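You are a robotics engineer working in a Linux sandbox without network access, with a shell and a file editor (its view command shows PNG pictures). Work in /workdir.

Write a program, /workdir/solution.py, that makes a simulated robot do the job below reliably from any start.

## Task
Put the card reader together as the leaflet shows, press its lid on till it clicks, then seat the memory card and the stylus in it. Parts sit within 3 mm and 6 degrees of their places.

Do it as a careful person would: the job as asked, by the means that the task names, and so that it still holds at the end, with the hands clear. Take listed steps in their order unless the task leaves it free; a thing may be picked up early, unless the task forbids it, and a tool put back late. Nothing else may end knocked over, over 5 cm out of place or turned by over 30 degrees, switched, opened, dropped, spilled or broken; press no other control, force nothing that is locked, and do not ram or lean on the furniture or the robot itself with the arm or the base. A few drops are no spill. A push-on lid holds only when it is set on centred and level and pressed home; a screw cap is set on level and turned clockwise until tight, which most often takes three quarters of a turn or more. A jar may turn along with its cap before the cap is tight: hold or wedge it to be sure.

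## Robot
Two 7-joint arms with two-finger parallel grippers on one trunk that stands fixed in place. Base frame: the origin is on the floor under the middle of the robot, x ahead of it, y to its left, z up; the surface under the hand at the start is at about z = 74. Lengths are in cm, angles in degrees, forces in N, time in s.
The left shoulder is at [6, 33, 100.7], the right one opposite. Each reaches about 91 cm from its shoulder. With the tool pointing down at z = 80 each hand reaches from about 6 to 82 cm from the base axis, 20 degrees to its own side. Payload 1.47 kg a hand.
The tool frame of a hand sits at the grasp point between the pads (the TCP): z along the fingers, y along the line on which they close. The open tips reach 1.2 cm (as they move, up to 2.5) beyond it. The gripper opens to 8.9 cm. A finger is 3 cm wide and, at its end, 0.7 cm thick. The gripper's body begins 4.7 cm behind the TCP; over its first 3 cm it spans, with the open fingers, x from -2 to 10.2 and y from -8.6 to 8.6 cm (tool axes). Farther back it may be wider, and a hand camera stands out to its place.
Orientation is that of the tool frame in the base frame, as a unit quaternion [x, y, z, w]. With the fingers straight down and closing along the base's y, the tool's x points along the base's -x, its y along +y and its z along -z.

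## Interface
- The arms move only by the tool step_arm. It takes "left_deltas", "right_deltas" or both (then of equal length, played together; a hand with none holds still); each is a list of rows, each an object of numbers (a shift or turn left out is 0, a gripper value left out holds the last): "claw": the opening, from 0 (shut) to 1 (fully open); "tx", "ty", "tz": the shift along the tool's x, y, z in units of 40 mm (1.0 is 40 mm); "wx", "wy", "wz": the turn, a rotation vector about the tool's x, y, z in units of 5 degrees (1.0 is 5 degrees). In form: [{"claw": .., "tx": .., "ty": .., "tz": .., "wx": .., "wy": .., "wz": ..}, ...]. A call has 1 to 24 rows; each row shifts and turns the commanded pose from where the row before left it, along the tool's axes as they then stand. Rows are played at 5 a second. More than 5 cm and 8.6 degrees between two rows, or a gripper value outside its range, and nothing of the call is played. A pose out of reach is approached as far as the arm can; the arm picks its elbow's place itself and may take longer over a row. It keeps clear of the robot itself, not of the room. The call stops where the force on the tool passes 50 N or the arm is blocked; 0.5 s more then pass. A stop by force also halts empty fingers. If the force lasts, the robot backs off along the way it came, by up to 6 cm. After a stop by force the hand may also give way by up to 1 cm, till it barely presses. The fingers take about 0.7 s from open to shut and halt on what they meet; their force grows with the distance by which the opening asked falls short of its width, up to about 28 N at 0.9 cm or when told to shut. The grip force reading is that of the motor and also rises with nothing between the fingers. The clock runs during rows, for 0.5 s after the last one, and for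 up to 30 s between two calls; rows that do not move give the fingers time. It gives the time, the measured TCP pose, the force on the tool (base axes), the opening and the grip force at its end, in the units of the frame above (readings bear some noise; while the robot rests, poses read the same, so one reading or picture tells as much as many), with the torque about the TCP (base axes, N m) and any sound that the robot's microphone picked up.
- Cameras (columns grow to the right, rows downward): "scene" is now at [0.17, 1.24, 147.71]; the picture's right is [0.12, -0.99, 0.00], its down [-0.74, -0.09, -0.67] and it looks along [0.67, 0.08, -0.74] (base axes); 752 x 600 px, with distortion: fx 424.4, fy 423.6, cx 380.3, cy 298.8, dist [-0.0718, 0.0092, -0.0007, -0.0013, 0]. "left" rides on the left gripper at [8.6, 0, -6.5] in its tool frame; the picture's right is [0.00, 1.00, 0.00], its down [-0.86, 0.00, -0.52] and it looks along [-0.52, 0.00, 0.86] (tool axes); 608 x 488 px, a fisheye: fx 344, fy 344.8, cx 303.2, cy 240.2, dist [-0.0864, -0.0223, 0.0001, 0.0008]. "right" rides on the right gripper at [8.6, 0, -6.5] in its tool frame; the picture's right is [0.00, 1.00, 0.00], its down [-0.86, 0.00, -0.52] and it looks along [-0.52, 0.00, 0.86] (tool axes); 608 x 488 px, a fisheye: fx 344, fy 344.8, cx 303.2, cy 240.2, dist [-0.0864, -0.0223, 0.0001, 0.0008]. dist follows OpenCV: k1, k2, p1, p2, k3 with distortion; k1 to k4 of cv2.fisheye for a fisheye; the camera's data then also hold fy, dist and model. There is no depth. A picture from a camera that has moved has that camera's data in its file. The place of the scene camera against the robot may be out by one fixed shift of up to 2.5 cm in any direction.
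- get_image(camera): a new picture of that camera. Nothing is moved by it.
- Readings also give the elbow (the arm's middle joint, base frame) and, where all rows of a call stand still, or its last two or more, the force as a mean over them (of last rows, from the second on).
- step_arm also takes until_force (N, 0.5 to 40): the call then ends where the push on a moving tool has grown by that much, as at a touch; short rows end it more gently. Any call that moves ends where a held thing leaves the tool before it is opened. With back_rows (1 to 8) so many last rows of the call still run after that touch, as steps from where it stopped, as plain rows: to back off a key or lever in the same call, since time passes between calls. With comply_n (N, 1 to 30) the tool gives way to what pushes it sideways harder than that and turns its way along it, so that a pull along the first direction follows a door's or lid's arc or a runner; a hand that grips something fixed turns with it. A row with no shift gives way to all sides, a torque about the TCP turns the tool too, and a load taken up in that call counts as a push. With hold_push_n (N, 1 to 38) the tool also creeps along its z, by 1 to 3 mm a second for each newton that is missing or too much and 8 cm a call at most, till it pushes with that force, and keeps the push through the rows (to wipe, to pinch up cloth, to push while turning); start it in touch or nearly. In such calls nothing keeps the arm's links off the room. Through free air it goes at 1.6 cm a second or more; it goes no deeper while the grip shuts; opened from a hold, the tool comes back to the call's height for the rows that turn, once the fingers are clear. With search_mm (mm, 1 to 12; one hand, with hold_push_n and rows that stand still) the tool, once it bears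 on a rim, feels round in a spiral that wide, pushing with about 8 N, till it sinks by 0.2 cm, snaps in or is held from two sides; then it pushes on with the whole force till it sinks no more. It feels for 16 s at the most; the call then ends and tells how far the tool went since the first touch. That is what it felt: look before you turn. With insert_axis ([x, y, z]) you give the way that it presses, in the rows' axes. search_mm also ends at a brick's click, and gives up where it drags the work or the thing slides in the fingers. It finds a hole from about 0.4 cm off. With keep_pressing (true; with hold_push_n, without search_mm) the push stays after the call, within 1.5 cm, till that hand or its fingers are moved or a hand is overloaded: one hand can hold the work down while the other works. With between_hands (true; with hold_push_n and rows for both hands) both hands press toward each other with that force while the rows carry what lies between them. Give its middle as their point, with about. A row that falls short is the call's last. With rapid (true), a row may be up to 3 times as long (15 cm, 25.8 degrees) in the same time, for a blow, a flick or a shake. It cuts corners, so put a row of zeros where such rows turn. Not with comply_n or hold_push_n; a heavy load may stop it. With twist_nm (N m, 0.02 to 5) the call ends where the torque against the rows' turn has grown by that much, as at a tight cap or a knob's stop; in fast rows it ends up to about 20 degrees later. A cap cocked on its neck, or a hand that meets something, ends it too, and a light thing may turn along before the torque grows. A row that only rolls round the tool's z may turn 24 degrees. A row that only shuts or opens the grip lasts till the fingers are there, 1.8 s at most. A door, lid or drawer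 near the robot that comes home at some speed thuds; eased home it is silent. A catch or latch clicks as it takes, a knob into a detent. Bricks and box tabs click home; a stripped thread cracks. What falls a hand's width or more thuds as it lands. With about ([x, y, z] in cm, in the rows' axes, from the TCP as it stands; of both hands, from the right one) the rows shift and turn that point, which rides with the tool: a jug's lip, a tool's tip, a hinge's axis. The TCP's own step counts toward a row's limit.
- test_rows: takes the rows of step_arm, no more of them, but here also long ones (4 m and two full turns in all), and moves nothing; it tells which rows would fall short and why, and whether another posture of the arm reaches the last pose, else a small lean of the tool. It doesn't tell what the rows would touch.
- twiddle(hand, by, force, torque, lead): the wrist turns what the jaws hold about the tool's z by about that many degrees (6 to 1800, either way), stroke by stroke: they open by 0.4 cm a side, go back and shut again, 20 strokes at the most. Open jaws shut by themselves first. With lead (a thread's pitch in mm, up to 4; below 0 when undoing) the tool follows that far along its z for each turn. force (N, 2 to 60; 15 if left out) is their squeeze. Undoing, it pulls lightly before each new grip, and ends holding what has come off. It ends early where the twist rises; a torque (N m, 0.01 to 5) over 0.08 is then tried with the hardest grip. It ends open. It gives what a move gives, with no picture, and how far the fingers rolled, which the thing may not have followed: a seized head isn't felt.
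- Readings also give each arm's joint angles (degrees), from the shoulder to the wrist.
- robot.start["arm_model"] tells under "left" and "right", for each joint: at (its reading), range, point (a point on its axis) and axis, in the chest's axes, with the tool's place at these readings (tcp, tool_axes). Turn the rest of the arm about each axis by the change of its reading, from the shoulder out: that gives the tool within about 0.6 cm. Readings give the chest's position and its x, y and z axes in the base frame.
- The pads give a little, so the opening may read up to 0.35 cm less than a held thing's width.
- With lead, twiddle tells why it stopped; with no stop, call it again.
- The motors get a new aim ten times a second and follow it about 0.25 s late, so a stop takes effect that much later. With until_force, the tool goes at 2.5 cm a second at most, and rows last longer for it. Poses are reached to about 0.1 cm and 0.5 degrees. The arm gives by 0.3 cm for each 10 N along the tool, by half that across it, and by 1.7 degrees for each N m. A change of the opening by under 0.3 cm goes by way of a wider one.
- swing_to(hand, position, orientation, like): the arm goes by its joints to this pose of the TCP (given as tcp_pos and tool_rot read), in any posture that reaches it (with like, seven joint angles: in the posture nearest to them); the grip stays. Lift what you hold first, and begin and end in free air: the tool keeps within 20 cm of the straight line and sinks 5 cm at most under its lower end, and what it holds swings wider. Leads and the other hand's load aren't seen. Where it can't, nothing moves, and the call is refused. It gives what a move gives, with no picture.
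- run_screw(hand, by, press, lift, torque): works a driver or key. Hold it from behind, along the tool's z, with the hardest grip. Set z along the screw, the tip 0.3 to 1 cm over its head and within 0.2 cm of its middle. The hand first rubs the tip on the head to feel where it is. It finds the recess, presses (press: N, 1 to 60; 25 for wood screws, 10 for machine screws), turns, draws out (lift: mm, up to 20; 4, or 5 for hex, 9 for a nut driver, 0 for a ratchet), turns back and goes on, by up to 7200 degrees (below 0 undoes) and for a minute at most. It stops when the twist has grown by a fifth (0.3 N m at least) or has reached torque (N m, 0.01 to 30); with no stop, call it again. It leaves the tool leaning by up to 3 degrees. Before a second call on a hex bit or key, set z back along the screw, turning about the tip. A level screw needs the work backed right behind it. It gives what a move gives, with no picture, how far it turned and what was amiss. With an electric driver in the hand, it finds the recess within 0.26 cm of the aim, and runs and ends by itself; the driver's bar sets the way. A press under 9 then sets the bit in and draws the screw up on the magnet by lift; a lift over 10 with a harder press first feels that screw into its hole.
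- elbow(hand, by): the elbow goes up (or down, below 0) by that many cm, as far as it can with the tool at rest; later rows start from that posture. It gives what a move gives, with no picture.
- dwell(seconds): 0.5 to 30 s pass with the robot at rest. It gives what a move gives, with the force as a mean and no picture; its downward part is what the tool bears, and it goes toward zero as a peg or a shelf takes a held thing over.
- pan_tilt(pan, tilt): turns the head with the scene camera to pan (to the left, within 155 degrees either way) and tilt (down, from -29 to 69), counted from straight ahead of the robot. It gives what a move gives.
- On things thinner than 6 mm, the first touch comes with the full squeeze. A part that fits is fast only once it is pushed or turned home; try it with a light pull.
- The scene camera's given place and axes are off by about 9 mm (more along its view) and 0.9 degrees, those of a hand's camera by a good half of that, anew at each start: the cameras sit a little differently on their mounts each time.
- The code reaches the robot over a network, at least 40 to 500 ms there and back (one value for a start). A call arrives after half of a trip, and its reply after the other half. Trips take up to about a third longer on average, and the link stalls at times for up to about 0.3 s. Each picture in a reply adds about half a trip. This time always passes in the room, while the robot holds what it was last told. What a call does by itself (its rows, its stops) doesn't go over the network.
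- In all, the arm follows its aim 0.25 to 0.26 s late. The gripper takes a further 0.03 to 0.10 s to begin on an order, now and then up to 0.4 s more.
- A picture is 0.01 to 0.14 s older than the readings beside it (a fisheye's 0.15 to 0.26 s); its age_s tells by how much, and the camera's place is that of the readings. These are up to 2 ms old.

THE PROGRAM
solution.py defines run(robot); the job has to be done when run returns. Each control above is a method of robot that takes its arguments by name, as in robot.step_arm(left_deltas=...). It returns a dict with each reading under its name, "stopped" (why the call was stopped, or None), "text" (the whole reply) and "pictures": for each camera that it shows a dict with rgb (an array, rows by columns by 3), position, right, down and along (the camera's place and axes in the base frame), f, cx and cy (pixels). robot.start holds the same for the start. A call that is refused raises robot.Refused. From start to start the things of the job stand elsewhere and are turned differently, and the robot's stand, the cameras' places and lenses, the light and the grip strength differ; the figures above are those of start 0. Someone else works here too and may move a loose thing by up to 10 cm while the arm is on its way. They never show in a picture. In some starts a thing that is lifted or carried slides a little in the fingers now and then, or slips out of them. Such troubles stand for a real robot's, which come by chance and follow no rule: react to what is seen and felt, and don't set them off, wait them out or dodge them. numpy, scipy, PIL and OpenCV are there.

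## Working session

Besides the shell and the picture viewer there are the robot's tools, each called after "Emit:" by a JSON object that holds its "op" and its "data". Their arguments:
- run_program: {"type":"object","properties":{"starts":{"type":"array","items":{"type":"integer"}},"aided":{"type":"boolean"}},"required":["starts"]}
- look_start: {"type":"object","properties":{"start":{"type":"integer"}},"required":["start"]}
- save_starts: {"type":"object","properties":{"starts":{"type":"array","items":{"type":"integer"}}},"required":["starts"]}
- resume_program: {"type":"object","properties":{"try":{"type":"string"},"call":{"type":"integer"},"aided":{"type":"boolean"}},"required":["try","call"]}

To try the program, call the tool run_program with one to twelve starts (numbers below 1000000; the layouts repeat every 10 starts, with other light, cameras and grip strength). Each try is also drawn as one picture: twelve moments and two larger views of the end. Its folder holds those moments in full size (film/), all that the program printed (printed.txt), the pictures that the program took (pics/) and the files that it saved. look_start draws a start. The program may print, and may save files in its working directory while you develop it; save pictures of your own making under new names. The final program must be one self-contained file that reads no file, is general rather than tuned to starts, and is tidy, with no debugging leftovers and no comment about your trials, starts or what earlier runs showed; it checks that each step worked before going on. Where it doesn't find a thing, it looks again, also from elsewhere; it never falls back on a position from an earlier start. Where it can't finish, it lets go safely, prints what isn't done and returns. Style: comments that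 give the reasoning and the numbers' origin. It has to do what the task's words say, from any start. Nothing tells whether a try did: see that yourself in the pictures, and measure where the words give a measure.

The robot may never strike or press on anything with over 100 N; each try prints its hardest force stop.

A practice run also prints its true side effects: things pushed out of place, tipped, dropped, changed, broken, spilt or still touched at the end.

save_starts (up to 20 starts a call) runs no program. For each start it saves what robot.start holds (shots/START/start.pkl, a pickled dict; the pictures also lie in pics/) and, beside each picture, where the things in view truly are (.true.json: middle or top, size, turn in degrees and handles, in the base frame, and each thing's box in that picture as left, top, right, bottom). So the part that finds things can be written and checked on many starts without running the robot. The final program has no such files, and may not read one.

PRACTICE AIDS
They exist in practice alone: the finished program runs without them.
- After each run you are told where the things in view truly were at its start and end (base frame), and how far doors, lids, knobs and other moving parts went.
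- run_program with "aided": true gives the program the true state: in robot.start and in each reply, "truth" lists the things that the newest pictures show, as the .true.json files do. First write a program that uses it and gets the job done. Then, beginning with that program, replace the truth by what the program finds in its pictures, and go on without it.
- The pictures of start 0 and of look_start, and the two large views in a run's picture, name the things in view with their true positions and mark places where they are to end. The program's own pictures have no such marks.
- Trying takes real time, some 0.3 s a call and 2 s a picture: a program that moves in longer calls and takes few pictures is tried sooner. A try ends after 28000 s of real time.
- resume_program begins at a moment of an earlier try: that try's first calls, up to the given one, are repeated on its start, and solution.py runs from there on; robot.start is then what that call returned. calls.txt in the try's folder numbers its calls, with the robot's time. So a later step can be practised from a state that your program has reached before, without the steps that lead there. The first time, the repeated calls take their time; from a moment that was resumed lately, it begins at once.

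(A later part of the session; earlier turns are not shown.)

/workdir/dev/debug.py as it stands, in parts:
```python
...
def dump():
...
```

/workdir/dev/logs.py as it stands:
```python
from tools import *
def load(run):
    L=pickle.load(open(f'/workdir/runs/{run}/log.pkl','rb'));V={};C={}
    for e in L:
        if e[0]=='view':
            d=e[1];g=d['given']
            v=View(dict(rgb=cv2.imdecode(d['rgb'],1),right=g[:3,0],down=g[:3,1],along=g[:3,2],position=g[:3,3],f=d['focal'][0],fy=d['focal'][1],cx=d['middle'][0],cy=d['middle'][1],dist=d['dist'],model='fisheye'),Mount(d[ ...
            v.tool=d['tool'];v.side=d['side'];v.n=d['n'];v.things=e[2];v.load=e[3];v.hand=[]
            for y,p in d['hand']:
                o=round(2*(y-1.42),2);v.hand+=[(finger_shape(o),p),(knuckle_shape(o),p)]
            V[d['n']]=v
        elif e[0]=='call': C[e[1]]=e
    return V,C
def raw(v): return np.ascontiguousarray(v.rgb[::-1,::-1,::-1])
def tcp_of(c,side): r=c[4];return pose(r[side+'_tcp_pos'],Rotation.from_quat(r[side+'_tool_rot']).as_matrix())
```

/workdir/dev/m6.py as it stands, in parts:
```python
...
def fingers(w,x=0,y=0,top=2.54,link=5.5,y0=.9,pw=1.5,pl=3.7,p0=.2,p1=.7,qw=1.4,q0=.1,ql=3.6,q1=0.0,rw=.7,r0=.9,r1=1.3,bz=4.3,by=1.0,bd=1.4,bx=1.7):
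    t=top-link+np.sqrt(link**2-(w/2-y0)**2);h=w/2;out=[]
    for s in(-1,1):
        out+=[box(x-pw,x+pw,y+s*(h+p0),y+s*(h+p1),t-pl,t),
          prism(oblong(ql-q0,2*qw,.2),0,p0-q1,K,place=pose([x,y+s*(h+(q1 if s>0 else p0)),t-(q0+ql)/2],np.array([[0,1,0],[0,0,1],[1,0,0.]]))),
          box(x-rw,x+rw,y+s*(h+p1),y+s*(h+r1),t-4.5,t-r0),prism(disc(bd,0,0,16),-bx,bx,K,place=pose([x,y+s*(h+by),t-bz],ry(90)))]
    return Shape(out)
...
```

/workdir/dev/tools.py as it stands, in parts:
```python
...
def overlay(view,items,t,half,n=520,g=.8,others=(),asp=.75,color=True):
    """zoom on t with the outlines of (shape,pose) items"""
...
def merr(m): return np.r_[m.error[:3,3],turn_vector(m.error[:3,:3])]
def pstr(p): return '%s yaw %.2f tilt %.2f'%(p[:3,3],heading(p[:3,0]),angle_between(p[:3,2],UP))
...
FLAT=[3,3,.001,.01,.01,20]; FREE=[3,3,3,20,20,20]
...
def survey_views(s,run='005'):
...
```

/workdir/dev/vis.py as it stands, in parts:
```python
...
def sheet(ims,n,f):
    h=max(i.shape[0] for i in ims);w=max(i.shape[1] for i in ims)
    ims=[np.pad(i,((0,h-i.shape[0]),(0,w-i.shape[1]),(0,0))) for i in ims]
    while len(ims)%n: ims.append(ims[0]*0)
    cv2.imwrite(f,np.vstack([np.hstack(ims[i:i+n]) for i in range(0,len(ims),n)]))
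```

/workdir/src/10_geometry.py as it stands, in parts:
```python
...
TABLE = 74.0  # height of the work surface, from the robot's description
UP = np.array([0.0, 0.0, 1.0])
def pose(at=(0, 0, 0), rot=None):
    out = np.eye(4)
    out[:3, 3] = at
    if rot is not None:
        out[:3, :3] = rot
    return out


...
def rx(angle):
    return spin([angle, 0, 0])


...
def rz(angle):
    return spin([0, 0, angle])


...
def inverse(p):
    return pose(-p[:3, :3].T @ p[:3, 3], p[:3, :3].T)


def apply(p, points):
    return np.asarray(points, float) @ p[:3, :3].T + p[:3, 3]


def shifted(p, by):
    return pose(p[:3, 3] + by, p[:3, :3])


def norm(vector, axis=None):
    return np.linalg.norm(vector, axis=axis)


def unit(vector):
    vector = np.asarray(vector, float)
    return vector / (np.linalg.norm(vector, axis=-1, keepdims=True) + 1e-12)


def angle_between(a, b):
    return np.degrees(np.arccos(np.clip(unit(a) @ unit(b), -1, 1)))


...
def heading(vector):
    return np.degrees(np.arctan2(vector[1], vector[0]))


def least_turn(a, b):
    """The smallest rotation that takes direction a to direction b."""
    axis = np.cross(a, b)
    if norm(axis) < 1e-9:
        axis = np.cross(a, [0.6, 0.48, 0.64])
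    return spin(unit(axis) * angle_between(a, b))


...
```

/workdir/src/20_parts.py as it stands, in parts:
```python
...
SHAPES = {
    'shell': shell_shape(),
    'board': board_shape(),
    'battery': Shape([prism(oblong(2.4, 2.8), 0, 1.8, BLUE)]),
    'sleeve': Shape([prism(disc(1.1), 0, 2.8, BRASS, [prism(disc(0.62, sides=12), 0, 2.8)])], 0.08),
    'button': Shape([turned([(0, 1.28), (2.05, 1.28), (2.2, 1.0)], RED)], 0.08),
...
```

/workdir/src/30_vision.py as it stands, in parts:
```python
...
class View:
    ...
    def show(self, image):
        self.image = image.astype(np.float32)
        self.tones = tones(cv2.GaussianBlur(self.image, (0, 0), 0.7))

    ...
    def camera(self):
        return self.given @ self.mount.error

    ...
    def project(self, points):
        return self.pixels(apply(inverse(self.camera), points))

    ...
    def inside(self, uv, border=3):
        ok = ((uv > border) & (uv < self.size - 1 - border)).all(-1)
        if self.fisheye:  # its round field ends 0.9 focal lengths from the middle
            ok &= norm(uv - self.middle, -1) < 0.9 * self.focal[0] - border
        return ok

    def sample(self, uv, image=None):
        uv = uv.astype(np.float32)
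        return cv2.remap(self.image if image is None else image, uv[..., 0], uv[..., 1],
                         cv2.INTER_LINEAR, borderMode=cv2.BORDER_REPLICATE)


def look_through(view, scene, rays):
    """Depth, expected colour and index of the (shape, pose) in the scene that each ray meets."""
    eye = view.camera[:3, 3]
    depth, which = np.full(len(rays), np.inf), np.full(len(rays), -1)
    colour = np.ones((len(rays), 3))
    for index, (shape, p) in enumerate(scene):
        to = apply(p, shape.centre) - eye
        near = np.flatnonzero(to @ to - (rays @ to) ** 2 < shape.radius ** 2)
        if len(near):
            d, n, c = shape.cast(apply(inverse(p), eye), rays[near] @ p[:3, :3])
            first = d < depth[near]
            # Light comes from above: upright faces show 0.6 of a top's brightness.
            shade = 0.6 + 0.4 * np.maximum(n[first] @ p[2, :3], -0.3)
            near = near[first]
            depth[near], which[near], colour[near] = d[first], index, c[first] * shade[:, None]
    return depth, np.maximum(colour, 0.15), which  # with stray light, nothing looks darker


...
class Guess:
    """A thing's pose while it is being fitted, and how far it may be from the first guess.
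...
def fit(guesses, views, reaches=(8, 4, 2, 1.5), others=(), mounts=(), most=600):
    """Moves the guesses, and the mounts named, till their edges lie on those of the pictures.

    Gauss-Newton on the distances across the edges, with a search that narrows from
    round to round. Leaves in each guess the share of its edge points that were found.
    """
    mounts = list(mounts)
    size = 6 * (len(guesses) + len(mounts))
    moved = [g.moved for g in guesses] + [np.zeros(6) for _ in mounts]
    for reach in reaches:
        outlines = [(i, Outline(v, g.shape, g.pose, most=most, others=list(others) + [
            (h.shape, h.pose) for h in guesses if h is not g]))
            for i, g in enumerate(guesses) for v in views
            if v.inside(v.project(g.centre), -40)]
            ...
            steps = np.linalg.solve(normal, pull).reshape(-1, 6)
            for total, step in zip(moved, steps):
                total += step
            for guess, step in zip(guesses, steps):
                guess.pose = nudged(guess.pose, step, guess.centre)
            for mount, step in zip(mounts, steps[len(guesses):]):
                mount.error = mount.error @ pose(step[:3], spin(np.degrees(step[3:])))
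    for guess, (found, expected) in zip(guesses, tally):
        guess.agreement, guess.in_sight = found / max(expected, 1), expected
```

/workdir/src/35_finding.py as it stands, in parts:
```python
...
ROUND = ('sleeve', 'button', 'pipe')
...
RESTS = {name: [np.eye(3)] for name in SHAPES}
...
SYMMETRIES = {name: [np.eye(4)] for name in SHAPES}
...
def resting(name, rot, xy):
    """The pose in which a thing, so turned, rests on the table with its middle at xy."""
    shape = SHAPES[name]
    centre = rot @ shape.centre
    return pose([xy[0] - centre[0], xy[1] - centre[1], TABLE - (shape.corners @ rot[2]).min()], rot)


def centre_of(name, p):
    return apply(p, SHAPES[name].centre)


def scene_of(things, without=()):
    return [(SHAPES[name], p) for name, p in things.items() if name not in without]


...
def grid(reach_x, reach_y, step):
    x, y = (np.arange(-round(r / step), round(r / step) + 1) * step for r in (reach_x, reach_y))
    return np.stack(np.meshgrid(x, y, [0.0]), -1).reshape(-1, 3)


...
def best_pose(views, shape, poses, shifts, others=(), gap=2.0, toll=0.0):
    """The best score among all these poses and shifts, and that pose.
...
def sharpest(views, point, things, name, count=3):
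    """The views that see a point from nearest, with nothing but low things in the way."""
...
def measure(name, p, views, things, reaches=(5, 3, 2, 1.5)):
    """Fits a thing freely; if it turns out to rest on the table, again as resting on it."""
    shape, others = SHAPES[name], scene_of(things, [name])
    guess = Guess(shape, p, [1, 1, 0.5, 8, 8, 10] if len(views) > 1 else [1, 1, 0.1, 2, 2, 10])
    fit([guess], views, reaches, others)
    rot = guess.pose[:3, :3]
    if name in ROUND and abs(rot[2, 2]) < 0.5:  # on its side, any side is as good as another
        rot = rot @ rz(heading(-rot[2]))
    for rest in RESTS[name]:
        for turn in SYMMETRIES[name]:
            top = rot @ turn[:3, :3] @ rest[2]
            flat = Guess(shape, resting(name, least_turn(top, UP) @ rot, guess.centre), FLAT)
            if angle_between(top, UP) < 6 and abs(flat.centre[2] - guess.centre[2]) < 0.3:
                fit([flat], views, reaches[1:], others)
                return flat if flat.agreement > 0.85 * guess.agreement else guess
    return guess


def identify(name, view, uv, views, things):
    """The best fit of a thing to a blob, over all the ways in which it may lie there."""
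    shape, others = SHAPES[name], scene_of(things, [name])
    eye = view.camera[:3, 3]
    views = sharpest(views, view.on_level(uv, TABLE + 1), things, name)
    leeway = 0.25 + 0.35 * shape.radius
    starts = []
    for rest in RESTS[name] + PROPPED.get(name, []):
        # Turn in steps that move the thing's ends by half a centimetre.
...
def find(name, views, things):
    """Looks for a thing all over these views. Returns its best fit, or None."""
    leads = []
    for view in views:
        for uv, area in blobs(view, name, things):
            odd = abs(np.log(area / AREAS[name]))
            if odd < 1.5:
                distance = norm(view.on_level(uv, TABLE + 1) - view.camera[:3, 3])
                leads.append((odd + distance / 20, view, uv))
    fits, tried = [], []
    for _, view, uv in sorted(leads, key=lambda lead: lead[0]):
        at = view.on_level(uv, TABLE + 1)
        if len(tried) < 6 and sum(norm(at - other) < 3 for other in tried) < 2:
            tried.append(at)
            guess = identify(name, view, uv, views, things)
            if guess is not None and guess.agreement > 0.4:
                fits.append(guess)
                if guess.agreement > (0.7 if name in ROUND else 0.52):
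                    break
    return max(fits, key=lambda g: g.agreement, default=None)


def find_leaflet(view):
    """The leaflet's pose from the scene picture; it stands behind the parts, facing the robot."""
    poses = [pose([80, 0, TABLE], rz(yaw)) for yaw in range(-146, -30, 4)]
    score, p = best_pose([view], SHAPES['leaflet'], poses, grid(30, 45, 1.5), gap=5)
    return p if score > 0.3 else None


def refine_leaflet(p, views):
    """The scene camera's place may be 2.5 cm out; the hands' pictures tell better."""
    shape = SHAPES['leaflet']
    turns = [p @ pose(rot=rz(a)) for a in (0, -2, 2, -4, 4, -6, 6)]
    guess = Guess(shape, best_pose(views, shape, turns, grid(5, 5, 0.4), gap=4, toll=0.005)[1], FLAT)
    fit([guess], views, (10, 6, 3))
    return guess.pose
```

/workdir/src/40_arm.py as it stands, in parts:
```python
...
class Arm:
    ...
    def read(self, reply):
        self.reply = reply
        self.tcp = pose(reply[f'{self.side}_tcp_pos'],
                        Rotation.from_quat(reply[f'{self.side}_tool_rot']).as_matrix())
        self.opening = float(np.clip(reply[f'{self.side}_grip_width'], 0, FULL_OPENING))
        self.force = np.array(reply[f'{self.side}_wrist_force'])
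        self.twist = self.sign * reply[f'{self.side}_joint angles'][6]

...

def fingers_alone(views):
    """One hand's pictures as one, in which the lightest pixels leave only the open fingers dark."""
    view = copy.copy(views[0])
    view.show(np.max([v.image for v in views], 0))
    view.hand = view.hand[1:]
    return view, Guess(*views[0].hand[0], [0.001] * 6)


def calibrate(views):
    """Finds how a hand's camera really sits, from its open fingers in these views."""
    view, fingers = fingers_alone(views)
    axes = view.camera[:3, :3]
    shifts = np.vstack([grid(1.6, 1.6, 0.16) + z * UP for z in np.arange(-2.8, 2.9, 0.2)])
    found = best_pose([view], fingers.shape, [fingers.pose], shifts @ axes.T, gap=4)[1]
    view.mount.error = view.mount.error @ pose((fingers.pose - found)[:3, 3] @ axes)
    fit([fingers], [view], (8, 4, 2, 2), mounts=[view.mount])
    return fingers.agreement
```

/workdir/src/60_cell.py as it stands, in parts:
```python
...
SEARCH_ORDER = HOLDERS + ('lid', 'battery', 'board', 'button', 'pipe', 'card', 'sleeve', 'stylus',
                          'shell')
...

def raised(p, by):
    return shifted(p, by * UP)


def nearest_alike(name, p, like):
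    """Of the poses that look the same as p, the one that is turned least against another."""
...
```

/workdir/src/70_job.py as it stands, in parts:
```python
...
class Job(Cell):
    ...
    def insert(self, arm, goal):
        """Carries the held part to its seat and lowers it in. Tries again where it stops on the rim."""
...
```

```bash
cd /workdir && python - <<'EOF'
p='src/30_vision.py';s=open(p).read()
s=s.replace("""        guess.agreement, guess.in_sight = found / max(expected, 1), expected
""","""        guess.agreement, guess.in_sight = found / max(expected, 1), expected
    return normal
""")
s=s.replace("""    round to round. Leaves in each guess the share of its edge points that were found.
""","""    round to round. Leaves in each guess the share of its edge points that were found,
    and returns how certain all the unknowns are (the inverse of their covariance).
""")
s=s.replace("np.maximum(colour, 0.15), which","np.maximum(colour, 0.17), which")
open(p,'w').write(s)
p='src/40_arm.py';s=open(p).read()
i=s.index("def fingers_alone(views):")
s=s[:i]+'''def calibrate(views):
    """Finds how a hand's camera really sits, from its open fingers in these views."""
    # In the lightest pixels of all the pictures, only the fingers stay dark.
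    view, mount = copy.copy(views[0]), views[0].mount
    view.show(np.max([v.image for v in views], 0))
    fingers, view.hand = Guess(*view.hand[0], [0.001] * 6), view.hand[1:]
    axes = view.camera[:3, :3]
    shifts = np.vstack([grid(1.6, 1.6, 0.16) + z * UP for z in np.arange(-2.8, 2.9, 0.2)])
    found = best_pose([view], fingers.shape, [fingers.pose], shifts @ axes.T, gap=4)[1]
    mount.error = mount.error @ pose((fingers.pose - found)[:3, 3] @ axes)
    # The fingers' model is rougher than the fit takes it to be, by about a factor of three.
    mount.certainty = fit([fingers], [view], (8, 4, 2, 2), mounts=[mount])[6:, 6:] / 9


def recalibrate(views, things):
    """Refines the cameras' seats and the things together: all pictures must agree on them."""
    guesses = {name: Guess(SHAPES[name], p, FLAT if lies_flat(name, p) else [1, 1, 1, 5, 5, 5])
               for name, p in things.items() if name != 'leaflet'}
    fit(list(guesses.values()), views, (4, 2, 1.5), scene_of(things, guesses),
        {view.mount: None for view in views}, 200)
    things.update({name: guess.pose for name, guess in guesses.items()})
'''
open(p,'w').write(s)
p='src/35_finding.py';s=open(p).read()
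s=s.replace('''def centre_of(name, p):''','''def lies_flat(name, p):
    return (apply(p, SHAPES[name].corners)[:, 2] < TABLE + 0.04).sum() > 1


def centre_of(name, p):''')
open(p,'w').write(s)
EOF
cat > dev/t5.py <<'EOF'
from tools import *
for s in map(int,sys.argv[1].split(',')):
    V,S,T=survey_views(s);t0=time.time()
    for k in (0,4): 
        V[k].mount.error=np.eye(4);calibrate(V[k:k+4])
    things={'leaflet':refine_leaflet(find_leaflet(S),V)};G={};tm={}
    t=T['leaflet'];print('==',s,'leaflet',(things['leaflet']@[0,9.55,0,1])[:2]-t['centre'][:2],round(heading(things['leaflet'][:3,0])-t['yaw'],1),round(time.time()-t0,1))
    for n in SEARCH_ORDER:
        t0=time.time();g=find(n,V,things);tm[n]=time.time()-t0
        if g is None: print(n,'NONE',round(time.time()-t0,1));continue
        things[n]=g.pose;G[n]=g
    t0=time.time();m0=[merr(V[k].mount) for k in (0,4)];recalibrate(V,things);print('recal %.1fs'%(time.time()-t0),*[np.round(merr(V[k].mount)-m,2) for k,m in zip((0,4),m0)])
    for n,g in G.items():
        if n in T:
            p=things[n];t=T[n];print('%-8s'%n,np.round(g.centre-t['centre'],2),np.round(centre_of(n,p)-t['centre'],2),'yaw %.0f/%.0f tilt %.0f/%.0f'%(heading(p[:3,0]),t['yaw'],angle_between(p[:3,2],UP),t['tilt']),'agr %.2f'%g.agreement,'%.1fs'%tm[n],'' if lies_flat(n,p) else 'free')
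    pickle.dump(things,open(f'dev/things{s}.pkl','wb'))
EOF
export OMP_NUM_THREADS=1; python dev/t5.py 0,1,2,3,4 > /tmp/a.txt 2>&1 & python dev/t5.py 5,6,7,8,9 > /tmp/b.txt 2>&1; wait; cat /tmp/a.txt /tmp/b.txt
```

```text
== 0 leaflet [0.085 0.069] -0.4 5.0
recal 3.2s [ 0.1  -0.03 -0.02 -0.04 -0.36  0.12] [ 0.03  0.01  0.04 -0.09 -0.04  0.04]
lid      [-0.09  0.07  0.  ] [-0.07  0.01  0.  ] yaw -98/-98 tilt 0/0 agr 0.69 5.3s 
battery  [-0.09  0.08 -0.  ] [-0.07  0.04 -0.  ] yaw 173/-7 tilt 0/0 agr 0.85 1.2s 
board    [-0.07  0.04 -0.01] [-0.05  0.03 -0.01] yaw -156/-156 tilt 0/0 agr 0.72 1.6s 
button   [-0.01  0.07 -0.  ] [-0.02  0.01 -0.  ] yaw 7/164 tilt 0/0 agr 0.78 0.6s 
pipe     [-0.15  0.05  0.  ] [-0.1   0.04  0.  ] yaw -17/-106 tilt 0/0 agr 0.94 0.6s 
card     [-0.15  0.04 -0.04] [-0.09  0.03 -0.01] yaw 91/-90 tilt 1/0 agr 0.95 1.2s free
sleeve   [-0.05  0.02 -0.  ] [-0.    0.01 -0.  ] yaw -28/-64 tilt 0/0 agr 0.56 1.0s 
stylus   [-0.11  0.06  0.15] [-0.06 -0.04  0.08] yaw -13/-13 tilt 81/79 agr 0.46 19.5s free
shell    [-0.09  0.08  0.05] [-0.08  0.03  0.05] yaw -98/-98 tilt 0/0 agr 0.63 2.6s 
== 1 leaflet [0.189 0.018] 0.1 5.5
recal 4.7s [ 0.07 -0.08 -0.11 -0.08 -0.13 -0.01] [ 0.09  0.04 -0.01  0.2  -0.22  0.15]
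lid      [-0.07  0.03  0.  ] [-0.09  0.04  0.  ] yaw -3/-3 tilt 0/0 agr 0.68 2.6s 
battery  [-0.    0.06 -0.  ] [-0.06  0.05 -0.  ] yaw 120/-60 tilt 0/0 agr 0.87 1.2s 
board    [ 0.02  0.08 -0.01] [-0.05  0.06 -0.01] yaw 1/1 tilt 0/0 agr 0.76 1.7s 
button   [-0.01 -0.06 -0.  ] [-0.03 -0.03  0.  ] yaw -28/32 tilt 0/0 agr 0.73 0.9s 
pipe     [-0.02  0.02  0.  ] [-0.06 -0.01  0.  ] yaw 16/44 tilt 0/0 agr 0.80 0.6s 
card     [ 0.02  0.09 -0.03] [-0.02  0.05 -0.02] yaw -90/-90 tilt 1/0 agr 0.87 1.6s free
sleeve   [0.01 0.05 0.  ] [-0.05  0.    0.  ] yaw 1/59 tilt 0/0 agr 0.66 1.6s 
stylus   [-0.02  0.   -0.02] [-0.07 -0.03  0.01] yaw -54/-54 tilt 89/90 agr 0.61 9.3s free
shell    [0.01 0.02 0.05] [-0.02  0.    0.05] yaw -64/-64 tilt 0/0 agr 0.65 7.7s 
== 2 leaflet [ 0.393 -0.15 ] -0.1 9.1
recal 4.0s [ 0.05  0.03 -0.06  0.14 -0.2   0.03] [ 0.04  0.05  0.03  0.25 -0.09  0.08]
lid      [0.13 0.01 0.  ] [ 0.07 -0.01  0.  ] yaw 170/171 tilt 0/0 agr 0.75 4.3s 
battery  [ 0.14  0.1  -0.  ] [ 0.11  0.02 -0.  ] yaw 30/30 tilt 0/0 agr 0.97 2.2s 
board    [ 0.1   0.1  -0.01] [ 0.09  0.   -0.01] yaw 130/130 tilt 0/0 agr 0.77 2.1s 
button   [ 0.1 -0.1  0. ] [ 0.06 -0.09  0.  ] yaw 27/-2 tilt 0/0 agr 0.78 1.0s 
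pipe     [ 0.04 -0.05  0.  ] [-0.01 -0.04  0.  ] yaw -1/-172 tilt 0/0 agr 0.86 1.6s 
card     [0.09 0.   0.04] [-0.01 -0.02  0.07] yaw 90/-90 tilt 1/0 agr 0.93 2.8s free
sleeve   [ 0.14  0.02 -0.  ] [ 0.07 -0.04 -0.  ] yaw -8/-132 tilt 0/0 agr 0.74 1.8s 
stylus   [ 0.16  0.02 -0.11] [ 0.11 -0.03 -0.09] yaw -140/-140 tilt 89/90 agr 0.57 9.1s free
shell    [0.1  0.03 0.05] [ 0.08 -0.01  0.05] yaw -122/-122 tilt 0/0 agr 0.69 12.4s 
== 3 leaflet [ 0.052 -0.072] 0.0 6.6
recal 4.1s [ 0.04 -0.09  0.06 -0.16 -0.12 -0.05] [ 0.05 -0.03  0.07 -0.33  0.03  0.09]
lid      [-0.01 -0.06  0.  ] [-0.01 -0.06  0.  ] yaw 174/174 tilt 0/0 agr 0.69 6.0s 
battery  [-0.01 -0.06  0.  ] [ 0.02 -0.07  0.  ] yaw 89/-91 tilt 0/0 agr 0.69 2.9s 
board    [-0.06 -0.1   0.06] [-0.04 -0.1  -0.03] yaw 32/32 tilt 16/16 agr 0.77 2.5s 
button   [-0.05 -0.06  0.  ] [ 0.02 -0.05  0.  ] yaw -4/164 tilt 0/0 agr 0.84 1.0s 
pipe     [-0.16 -0.03  0.  ] [0. 0. 0.] yaw -3/48 tilt 0/0 agr 0.89 1.7s 
card     [-0.13  0.   -0.19] [-0.02 -0.   -0.04] yaw -90/-90 tilt 1/0 agr 0.66 1.9s free
sleeve   [-0.04  0.01  0.  ] [-0.03 -0.02  0.  ] yaw -2/140 tilt 0/0 agr 0.81 0.9s 
stylus   [-0.14  0.07  0.09] [-0.02 -0.01  0.09] yaw -12/-13 tilt 0/0 agr 0.60 7.2s 
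shell    [-0.16 -0.06  0.05] [-0.    0.    0.05] yaw 12/12 tilt 0/0 agr 0.70 4.5s 
== 4 leaflet [ 0.093 -0.084] -0.3 7.9
recal 4.4s [ 0.09 -0.19  0.05 -0.49 -0.39 -0.03] [-0.   -0.04  0.04  0.02 -0.02 -0.03]
lid      [-0.09  0.06 -0.25] [-0.07 -0.01 -0.24] yaw -141/-141 tilt 1/0 agr 0.76 5.0s 
battery  [-0.14  0.03  0.  ] [-0.02 -0.06 -0.  ] yaw 90/90 tilt 0/0 agr 0.76 1.7s 
board    [-0.   -0.08 -0.04] [-0.01 -0.1  -0.04] yaw -60/-60 tilt 12/13 agr 0.66 2.1s 
button   [ 0.01 -0.03  0.  ] [-0.04 -0.02  0.  ] yaw 7/169 tilt 0/0 agr 0.89 1.1s 
pipe     [ 0.   -0.08 -0.  ] [-0.05 -0.1  -0.  ] yaw 1/111 tilt 0/0 agr 0.79 1.6s 
card     [-0.03 -0.01  0.03] [-0.06 -0.01  0.01] yaw 91/-90 tilt 1/0 agr 0.90 1.5s free
sleeve   [-0.    0.01 -0.23] [ 0.01 -0.04 -0.23] yaw -3/-158 tilt 2/0 agr 0.73 1.1s 
stylus   [-0.04  0.03 -0.35] [-0.07  0.02 -0.35] yaw -136/-137 tilt 90/95 agr 0.55 7.2s 
shell    [-0.02 -0.04  0.05] [-0.07 -0.06  0.05] yaw -97/-96 tilt 0/0 agr 0.64 4.0s 
== 5 leaflet [0.422 0.055] 0.6 5.2
recal 2.3s [ 0.08 -0.01  0.03  0.01 -0.32  0.02] [-0.02  0.1   0.03  0.53  0.12 -0.  ]
lid      [ 0.15 -0.03 -0.23] [ 0.11 -0.05 -0.23] yaw 106/106 tilt 0/0 agr 0.69 4.9s 
battery  [-0.05  0.04  0.  ] [-0.04 -0.04 -0.  ] yaw 134/-46 tilt 0/0 agr 0.72 1.2s 
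board    [ 0.13 -0.14 -0.01] [-0.02 -0.04 -0.01] yaw -93/-93 tilt 0/0 agr 0.66 1.4s 
button   [ 0.13 -0.06  0.  ] [ 0.01 -0.02  0.  ] yaw -11/54 tilt 0/0 agr 0.87 0.6s 
pipe     [ 0.11 -0.14 -0.  ] [-0.02 -0.06 -0.  ] yaw 24/-160 tilt 0/0 agr 0.79 0.5s 
card     [ 1.22 -1.03 -0.07] [ 1.16 -0.96 -0.3 ] yaw 9/-90 tilt 2/0 agr 0.61 1.0s free
sleeve   [-1.19 -0.67 -0.83] [-1.47 -0.45 -0.83] yaw 153/-142 tilt 98/0 agr 0.41 0.7s 
stylus   [ 0.09 -0.16  0.26] [ 0.02 -0.11  0.05] yaw 147/146 tilt 82/79 agr 0.59 4.8s free
shell    [ 0.13 -0.12  0.05] [ 0.02 -0.02  0.05] yaw -86/-86 tilt 0/0 agr 0.77 2.1s 
== 6 leaflet [ 0.043 -0.08 ] 0.1 4.4
recal 2.2s [-0.   -0.03 -0.06 -0.2  -0.02 -0.1 ] [-0.05  0.01  0.02 -0.01  0.23 -0.08]
lid      [-0.07 -0.04  0.  ] [-0.01 -0.02  0.  ] yaw 161/161 tilt 0/0 agr 0.75 6.5s 
battery  [-0.   -0.05 -0.17] [ 0.04 -0.03 -0.17] yaw 57/57 tilt 1/0 agr 0.93 1.3s 
board    [-0.1   0.02 -0.01] [-0.04  0.01 -0.01] yaw -179/-179 tilt 0/0 agr 0.83 1.5s 
button   [-0.06 -0.04  0.  ] [-0.02  0.    0.  ] yaw 2/152 tilt 0/0 agr 0.95 0.7s 
pipe     [-0.07 -0.12 -0.  ] [-0.02 -0.05 -0.  ] yaw 23/-133 tilt 0/0 agr 0.84 1.2s 
card     [-0.11 -0.07 -0.01] [-0.05 -0.02 -0.1 ] yaw -90/-90 tilt 2/0 agr 0.90 1.0s free
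sleeve   [-0.07 -0.03  0.  ] [-0.01  0.02  0.  ] yaw -21/76 tilt 0/0 agr 0.84 0.6s 
stylus   [-0.08 -0.03  0.05] [-0.05  0.02  0.05] yaw -81/-81 tilt 90/90 agr 0.67 6.1s 
shell    [-0.01 -0.07  0.05] [ 0.01 -0.04  0.05] yaw 49/49 tilt 0/0 agr 0.68 4.3s 
== 7 leaflet [ 0.145 -0.094] 0.6 5.5
recal 3.7s [ 0.04 -0.02 -0.04 -0.06 -0.05 -0.04] [-0.03  0.01  0.04  0.05  0.12 -0.02]
lid      [0.03 0.02 0.  ] [0.02 0.03 0.  ] yaw -72/-72 tilt 0/0 agr 0.77 5.5s 
battery  [-0.   -0.08 -0.  ] [-0.01 -0.06 -0.  ] yaw 121/120 tilt 0/0 agr 0.99 2.3s 
board    [-0.03 -0.04 -0.01] [-0.03 -0.02 -0.01] yaw -146/-146 tilt 0/0 agr 0.84 2.7s 
button   [ 0.01 -0.1  -0.  ] [ 0.   -0.09 -0.  ] yaw 17/18 tilt 0/0 agr 0.89 1.0s 
pipe     [-0.01 -0.02 -0.  ] [-0.01 -0.01  0.  ] yaw 4/32 tilt 0/0 agr 0.93 1.8s 
card     [-0.06 -0.05  0.03] [-0.04 -0.01 -0.01] yaw -89/-90 tilt 1/0 agr 0.93 3.2s free
sleeve   [-0.03 -0.08 -0.  ] [-0.04 -0.06 -0.  ] yaw -5/93 tilt 0/0 agr 0.85 1.2s 
stylus   [ 0.19 -0.1   0.05] [ 0.2  -0.03  0.05] yaw 22/28 tilt 90/90 agr 0.70 15.4s 
shell    [ 0.02 -0.02  0.05] [ 0.03 -0.    0.05] yaw 78/78 tilt 0/0 agr 0.71 3.4s 
== 8 leaflet [0.057 0.072] -0.2 8.5
recal 4.7s [ 0.12 -0.09  0.04  0.01 -0.51 -0.02] [-0.02  0.    0.05  0.05  0.07 -0.05]
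lid      [ 0.06  0.06 -0.19] [-0.05 -0.04 -0.19] yaw 60/60 tilt 0/0 agr 0.77 3.6s 
battery  [-0.15  0.16 -0.  ] [-0.16 -0.04 -0.  ] yaw 41/40 tilt 0/0 agr 0.65 1.7s 
board    [ 0.07  0.14 -0.31] [-0.01  0.02 -0.31] yaw -134/-134 tilt 0/0 agr 0.68 2.0s 
button   [-0.06 -0.08 -0.  ] [-0.1  -0.07 -0.  ] yaw -28/123 tilt 0/0 agr 0.68 2.2s 
pipe     [-0.02  0.01 -0.16] [-0.06  0.   -0.16] yaw 82/-170 tilt 79/90 agr 0.77 0.9s 
card     [-0.09 -0.01  0.03] [-0.08 -0.01 -0.02] yaw 90/-90 tilt 6/8 agr 0.78 1.7s free
sleeve   [ 0.11  0.08 -0.34] [ 0.02  0.02 -0.34] yaw -36/-179 tilt 1/0 agr 0.72 0.7s 
stylus   [-0.13 -0.12  0.05] [-0.06 -0.08 -0.05] yaw -165/-166 tilt 77/77 agr 0.72 19.3s 
shell    [-0.04 -0.05  0.05] [-0.05 -0.03  0.05] yaw -75/-75 tilt 0/0 agr 0.72 4.9s 
== 9 leaflet [ 0.139 -0.025] -0.4 7.4
recal 4.8s [-0.05  0.11  0.    0.25  0.18 -0.13] [-0.03  0.01  0.06 -0.19  0.02 -0.05]
lid      [-0.03  0.03  0.  ] [ 0.01 -0.05  0.  ] yaw -14/-14 tilt 0/0 agr 0.66 5.4s 
battery  [ 0.06 -0.09  0.  ] [ 0.03 -0.07  0.  ] yaw 150/150 tilt 0/0 agr 0.93 1.6s 
board    [-0.02 -0.05 -0.01] [ 0.04 -0.04 -0.01] yaw 16/16 tilt 0/0 agr 0.82 3.3s 
button   [-0.07 -0.   -0.  ] [ 0.04 -0.06 -0.  ] yaw -2/-43 tilt 0/0 agr 0.87 1.2s 
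pipe     [-0.2  -0.03  0.35] [ 0.01 -0.05  0.04] yaw 3/-33 tilt 2/0 agr 0.92 1.4s 
card     [-0.05  0.08 -0.  ] [ 0.04 -0.   -0.03] yaw -89/-90 tilt 1/0 agr 0.90 1.8s free
sleeve   [-0.05  0.01  0.  ] [ 0.03 -0.05 -0.  ] yaw 6/127 tilt 0/0 agr 0.76 1.0s 
stylus   [-0.03 -0.04  0.04] [ 0.05 -0.05  0.05] yaw -132/-130 tilt 104/102 agr 0.56 6.8s free
shell    [ 0.03 -0.    0.05] [ 0.09 -0.    0.05] yaw -84/-84 tilt 0/0 agr 0.67 4.2s 
```

```bash
cd /workdir && cat > dev/t18.py <<'EOF'
from tools import *
ims=[]
for s in (0,2,4,5,8):
    V,S,T=survey_views(s)
    for k in (0,4): 
        V[k].mount.error=np.eye(4);calibrate(V[k:k+4])
    things=pickle.load(open(f'dev/things{s}.pkl','rb'))
    c=np.array(T['card']['centre'])
    vs=sharpest(V,c,things,'card',3)
    row=[overlay(v,[(SHAPES[n],things[n]) for n in ('card',)+(('sleeve',) if s==5 else ())],c,4,n=360) for v in vs]
    row+=[row[0]*0]*(3-len(row));ims+=row
sheet(ims,3,'/tmp/a.png')
EOF
python dev/t18.py
```

```text
(no output)
```

View /tmp/a.png

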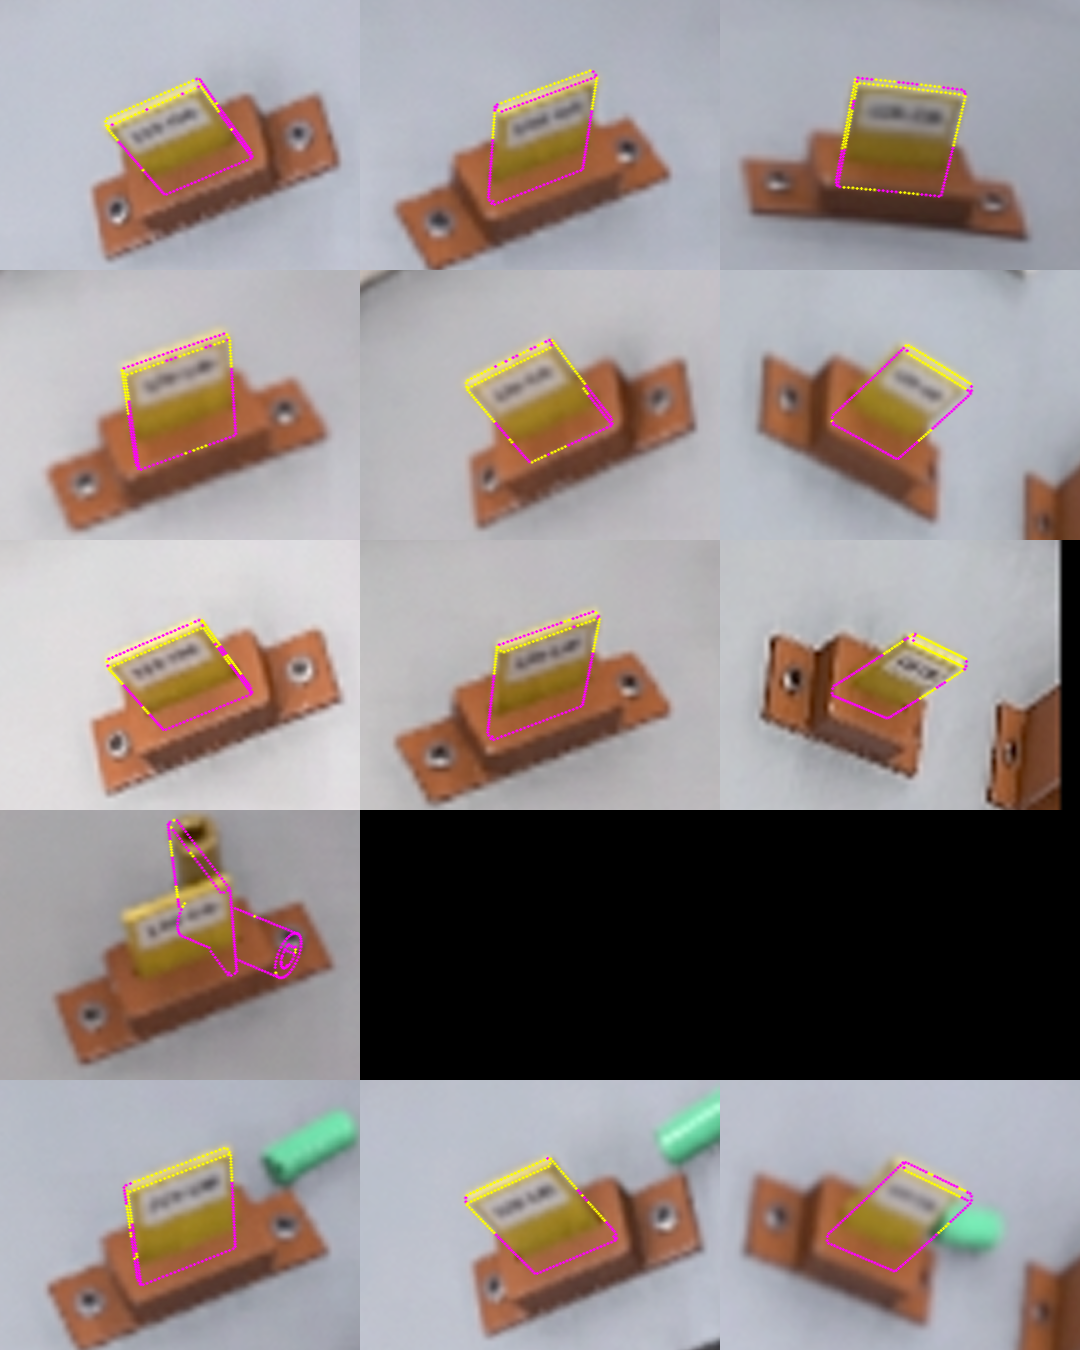

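```bash
cd /workdir && python - <<'EOF'
p='src/35_finding.py';s=open(p).read()
s=s.replace('''def lies_flat(name, p):
    return (apply(p, SHAPES[name].corners)[:, 2] < TABLE + 0.04).sum() > 1


def centre_of(name, p):
    return apply(p, SHAPES[name].centre)
''','''def centre_of(name, p):
    return apply(p, SHAPES[name].centre)


def laid_flat(name, p):
    """The pose at rest on the table that is within the error of measurement of p, or None."""
    rot, centre = p[:3, :3], centre_of(name, p)
    if name in ROUND and abs(rot[2, 2]) < 0.5:  # on its side, any side is as good as another
        rot = rot @ rz(heading(-rot[2]))
    for rest, turn in itertools.product(RESTS[name], SYMMETRIES[name]):
        top = rot @ turn[:3, :3] @ rest[2]
        flat = resting(name, least_turn(top, UP) @ rot, centre)
        if angle_between(top, UP) < 6 and centre[2] - centre_of(name, flat)[2] < 0.3:
            return flat
    return None
''')
i=s.index("    rot = guess.pose[:3, :3]\n    if name in ROUND and abs");j=s.index("def identify(")
s=s[:i]+'''    if laid_flat(name, guess.pose) is not None:
        flat = Guess(shape, laid_flat(name, guess.pose), FLAT)
        fit([flat], views, reaches[1:], others)
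        if flat.agreement > 0.85 * guess.agreement or flat.centre[2] > guess.centre[2] + 0.1:
            guess = flat
    if name == 'card':
        guess.pose = with_label_in_front(guess.pose, views, others)
    return guess


def with_label_in_front(p, views, others):
    """The card's pose, turned round if its label shows on the other face."""
    label = apply(p, grid(0.8, 0.4, 0.2) @ rx(90).T + [0, 0, 2.5])
    vote = 0.0
    for view in views:
        to = label - view.camera[:3, 3]
        uv = view.project(label)
        seen = (look_through(view, others + view.hand, unit(to))[0] > norm(to, 1)) & view.inside(uv)
        facing = unit(to.mean(0)) @ p[:3, 1]
        if abs(facing) > 0.2 and seen.mean() > 0.5:
            # The share of yellow is about 0.7 on the bare card and 0.1 on the label.
            vote += facing * (0.4 - np.median(view.sample(uv[seen][None], view.tones)[..., 2]))
    return p if vote >= 0 else p @ pose(rot=rz(180))


'''+s[j:]
s=s.replace('''    """Looks for a thing all over these views. Returns its best fit, or None."""
    leads = []
''','''    """Looks for a thing all over these views. Returns its best fit, or None."""
    if name == 'card' and 'card holder' in things:  # the likeliest place first
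        p = with_label_in_front(raised(things['card holder'], 0.3), views, scene_of(things, [name]))
        near = sharpest(views, centre_of(name, p), things, name)
        guess = measure(name, p, near, things) if near else None
        if guess and guess.agreement > 0.52:
            return guess
    leads = []
''')
open(p,'w').write(s)
p='src/60_cell.py';s=open(p).read()
s=s.replace('''def raised(p, by):
    return shifted(p, by * UP)


''','')
open(p,'w').write(s)
p='src/10_geometry.py';s=open(p).read()
s=s.replace('''def norm(vector''','''def raised(p, by):
    return shifted(p, by * UP)


def norm(vector''')
open(p,'w').write(s)
p='src/40_arm.py';s=open(p).read()
s=s.replace('''    guesses = {name: Guess(SHAPES[name], p, FLAT if lies_flat(name, p) else [1, 1, 1, 5, 5, 5])
               for name, p in things.items() if name != 'leaflet'}
''','''    guesses = {}
    for name in things.keys() - {'leaflet'}:
        flat = laid_flat(name, things[name])
        guesses[name] = (Guess(SHAPES[name], things[name], [1, 1, 1, 5, 5, 5]) if flat is None
                         else Guess(SHAPES[name], flat, FLAT))
''')
open(p,'w').write(s)
EOF
python - <<'EOF'
import sys;sys.path.insert(0,'/workdir/dev')
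from tools import *
for s in (0,1,2,3,4,6,7,8,9):
    t=pickle.load(open(f'/workdir/dev/things{s}.pkl','rb'));print(s,dstr if 0 else '',pstr(inverse(t['card holder'])@t['card']))
EOF
sed -i "s/'' if lies_flat(n,p) else 'free'/'' if laid_flat(n,p) is not None else 'free'/" dev/t5.py
```

```text
0  [0.004 0.078 0.386] yaw 0.62 tilt 1.45
1  [0.04  0.067 0.38 ] yaw -179.97 tilt 1.44
2  [0.042 0.06  0.474] yaw 0.40 tilt 0.74
3  [0.041 0.025 0.358] yaw -179.65 tilt 1.24
4  [ 0.032 -0.03   0.408] yaw 0.65 tilt 0.91
6  [-0.     0.044  0.306] yaw 179.98 tilt 1.97
7  [0.048 0.046 0.392] yaw -179.33 tilt 1.10
8  [ 0.012 -0.017  0.392] yaw -0.11 tilt 6.19
9  [0.024 0.039 0.371] yaw -179.40 tilt 1.33
```

```bash
cd /workdir && df -h . | tail -1; du -sh runs/*7; ls runs/006_start7 runs/006_start7/pics | head -20; head -c 1500 runs/006_start7/calls.txt; python - <<'EOF'
import sys;sys.path.insert(0,'/workdir/dev')
from logs import *
V,C=load('006_start7')
k=list(C)[40];print(C[k][4]['text']);print(C[k][4].keys())
print({c[4]['stopped'] for c in C.values() if 'stopped' in c[4]})
EOF
```

```text
/dev/vda        252G  1.9G   80G   3% /
35M	runs/003_start7
19M	runs/005_start7
90M	runs/006_start7
4.7M	runs/007_start7
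6.2M	runs/008_start7
runs/006_start7:
calls.txt
film
film.png
log.pkl
pics
printed.txt
solution.py

runs/006_start7/pics:
000_left.json
000_left.png
000_right.json
000_right.png
000_scene.json
000_scene.png
004_scene.json
004_scene.png
008_left.json
008_left.png
1 4.3 s step_arm
2 8.7 s step_arm
3 9.1 s get_image
4 17.1 s step_arm
5 18.3 s step_arm
6 18.6 s get_image
7 21.1 s step_arm
8 22.2 s step_arm
9 22.6 s get_image
10 25.0 s step_arm
11 26.1 s step_arm
12 26.5 s get_image
13 29.2 s step_arm
14 30.3 s step_arm
15 30.7 s get_image
16 34.8 s step_arm
17 38.9 s step_arm
18 40.1 s step_arm
19 40.4 s get_image
20 43.0 s step_arm
21 44.0 s step_arm
22 44.4 s get_image
23 47.1 s step_arm
24 48.1 s step_arm
25 48.4 s get_image
26 51.4 s step_arm
27 52.5 s step_arm
28 52.9 s get_image
29 57.1 s step_arm
30 87.5 s test_rows
31 93.4 s step_arm
32 94.4 s step_arm
33 94.8 s get_image
34 96.6 s step_arm
35 97.8 s step_arm
36 98.2 s get_image
37 100.4 s step_arm
38 102.5 s step_arm
39 104.2 s step_arm
40 105.8 s step_arm
41 107.0 s step_arm
42 107.3 s get_image
43 111.0 s step_arm
44 114.0 s step_arm
45 115.7 s step_arm
46 118.3 s step_arm
47 118.6 s get_image
48 125.8 s step_arm
49 126.9 s step_arm
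50 127.3 s get_image
51 129.3 s step_arm
52 130.4 s step_arm
53 130.8 s get_image
54 132.7 s step_arm
55 134.8 s step_arm
56 136.5 s step_arm
57 138.2 s step_arm
58 139.2 s step_arm
59 139.5 s get_image
60 145.6 s step_arm
61 146.9 s step_arm
62 152.8 s step_arm
63 154.5 s step_arm
64 154.9 s get_image
65 155.4 s get_image
66 158.8 s step_arm
67 159.1 s get_image
68 159.7 s get_image
69 162.3 s step_arm
70 162.6 s get_image
71 163.2 s get_image
72 166.8 s step_arm
73 167.1 s get_image
74 167.6 s get_image
75 170.6 s step_arm
76 170.9 s get_image
77time_s: 107.0
left_tcp_pos: [44.76, -11.87, 78.11]
left_tool_rot: [0.777, 0.629, 0.001, 0.001]
left_wrist_force: [0.1, -0.5, -0.5]
left_mean force: [-0.03, 0.23, -0.08]
left_ft_torque: [-0.02, 0.03, -0.03]
left_grip_width: 5.06
left_finger_force: 21.0
left_joint angles: [29.3, 39.3, 23.6, 96.9, -20.1, 48.0, 139.7]
left_elbow: [24.51, 20.08, 120.47]
right_tcp_pos: [34.0, -43.88, 97.85]
right_tool_rot: [0.82, 0.572, 0.0, 0.0]
right_wrist_force: [-0.2, 0.4, -0.3]
right_mean force: [-0.05, -0.03, -0.42]
right_ft_torque: [-0.04, -0.01, -0.02]
right_grip_width: 8.88
right_finger_force: 0.0
right_joint angles: [2.5, -37.0, -19.9, 145.6, -12.5, 70.0, -79.1]
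right_elbow: [-7.57, -35.46, 126.99]
left joints allow a turn about the tool's z of: [340.0, -80.0]
chest position: [-0.01, -0.01, 100.69]
chest axes: [[1.0, 0.0, 0.0], [0.0, 1.0, 0.0], [0.0, 0.0, 1.0]]
head pan, tilt: [6.5, 52.8]
dict_keys(['stopped', 'text', 'time_s', 'left_tcp_pos', 'left_tool_rot', 'left_wrist_force', 'left_mean force', 'left_ft_torque', 'left_grip_width', 'left_finger_force', 'left_joint angles', 'left_elbow', 'right_tcp_pos', 'right_tool_rot', 'right_wrist_force', 'right_mean force', 'right_ft_torque', 'right_grip_width', 'right_finger_force', 'right_joint angles', 'right_elbow', "left joints allow a turn about the tool's z of", 'chest position', 'chest axes', 'head pan, tilt'])
{None, "stopped in row 2 (right hand): the force on the tool changed by as much as was asked; the commanded pose now lies on the row's line, as far along as the tool got", "stopped in row 5 (right hand): the force on the tool changed by as much as was asked; the commanded pose now lies on the row's line, as far along as the tool got", "stopped in row 6 (left hand): the force on the tool changed by as much as was asked; the commanded pose now lies on the row's line, as far along as the tool got", "stopped in row 6 (right hand): the force on the tool changed by as much as was asked; the commanded pose now lies on the row's line, as far along as the tool got", "stopped in row 12 (left hand): the force on the tool changed by as much as was asked; the commanded pose now lies on the row's line, as far along as the tool got", "stopped in row 13 (left hand): the force on the tool changed by as much as was asked; the commanded pose now lies on the row's line, as far along as the tool got", 'stopped in row 3 (left hand): it sank and bears again, or is held from two sides; the commanded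 pose is now the measured one', "stopped in row 11 (left hand): the force on the tool changed by as much as was asked; the commanded pose now lies on the row's line, as far along as the tool got", "stopped in row 10 (left hand): the force on the tool changed by as much as was asked; the commanded pose now lies on the row's line, as far along as the tool got"}
```

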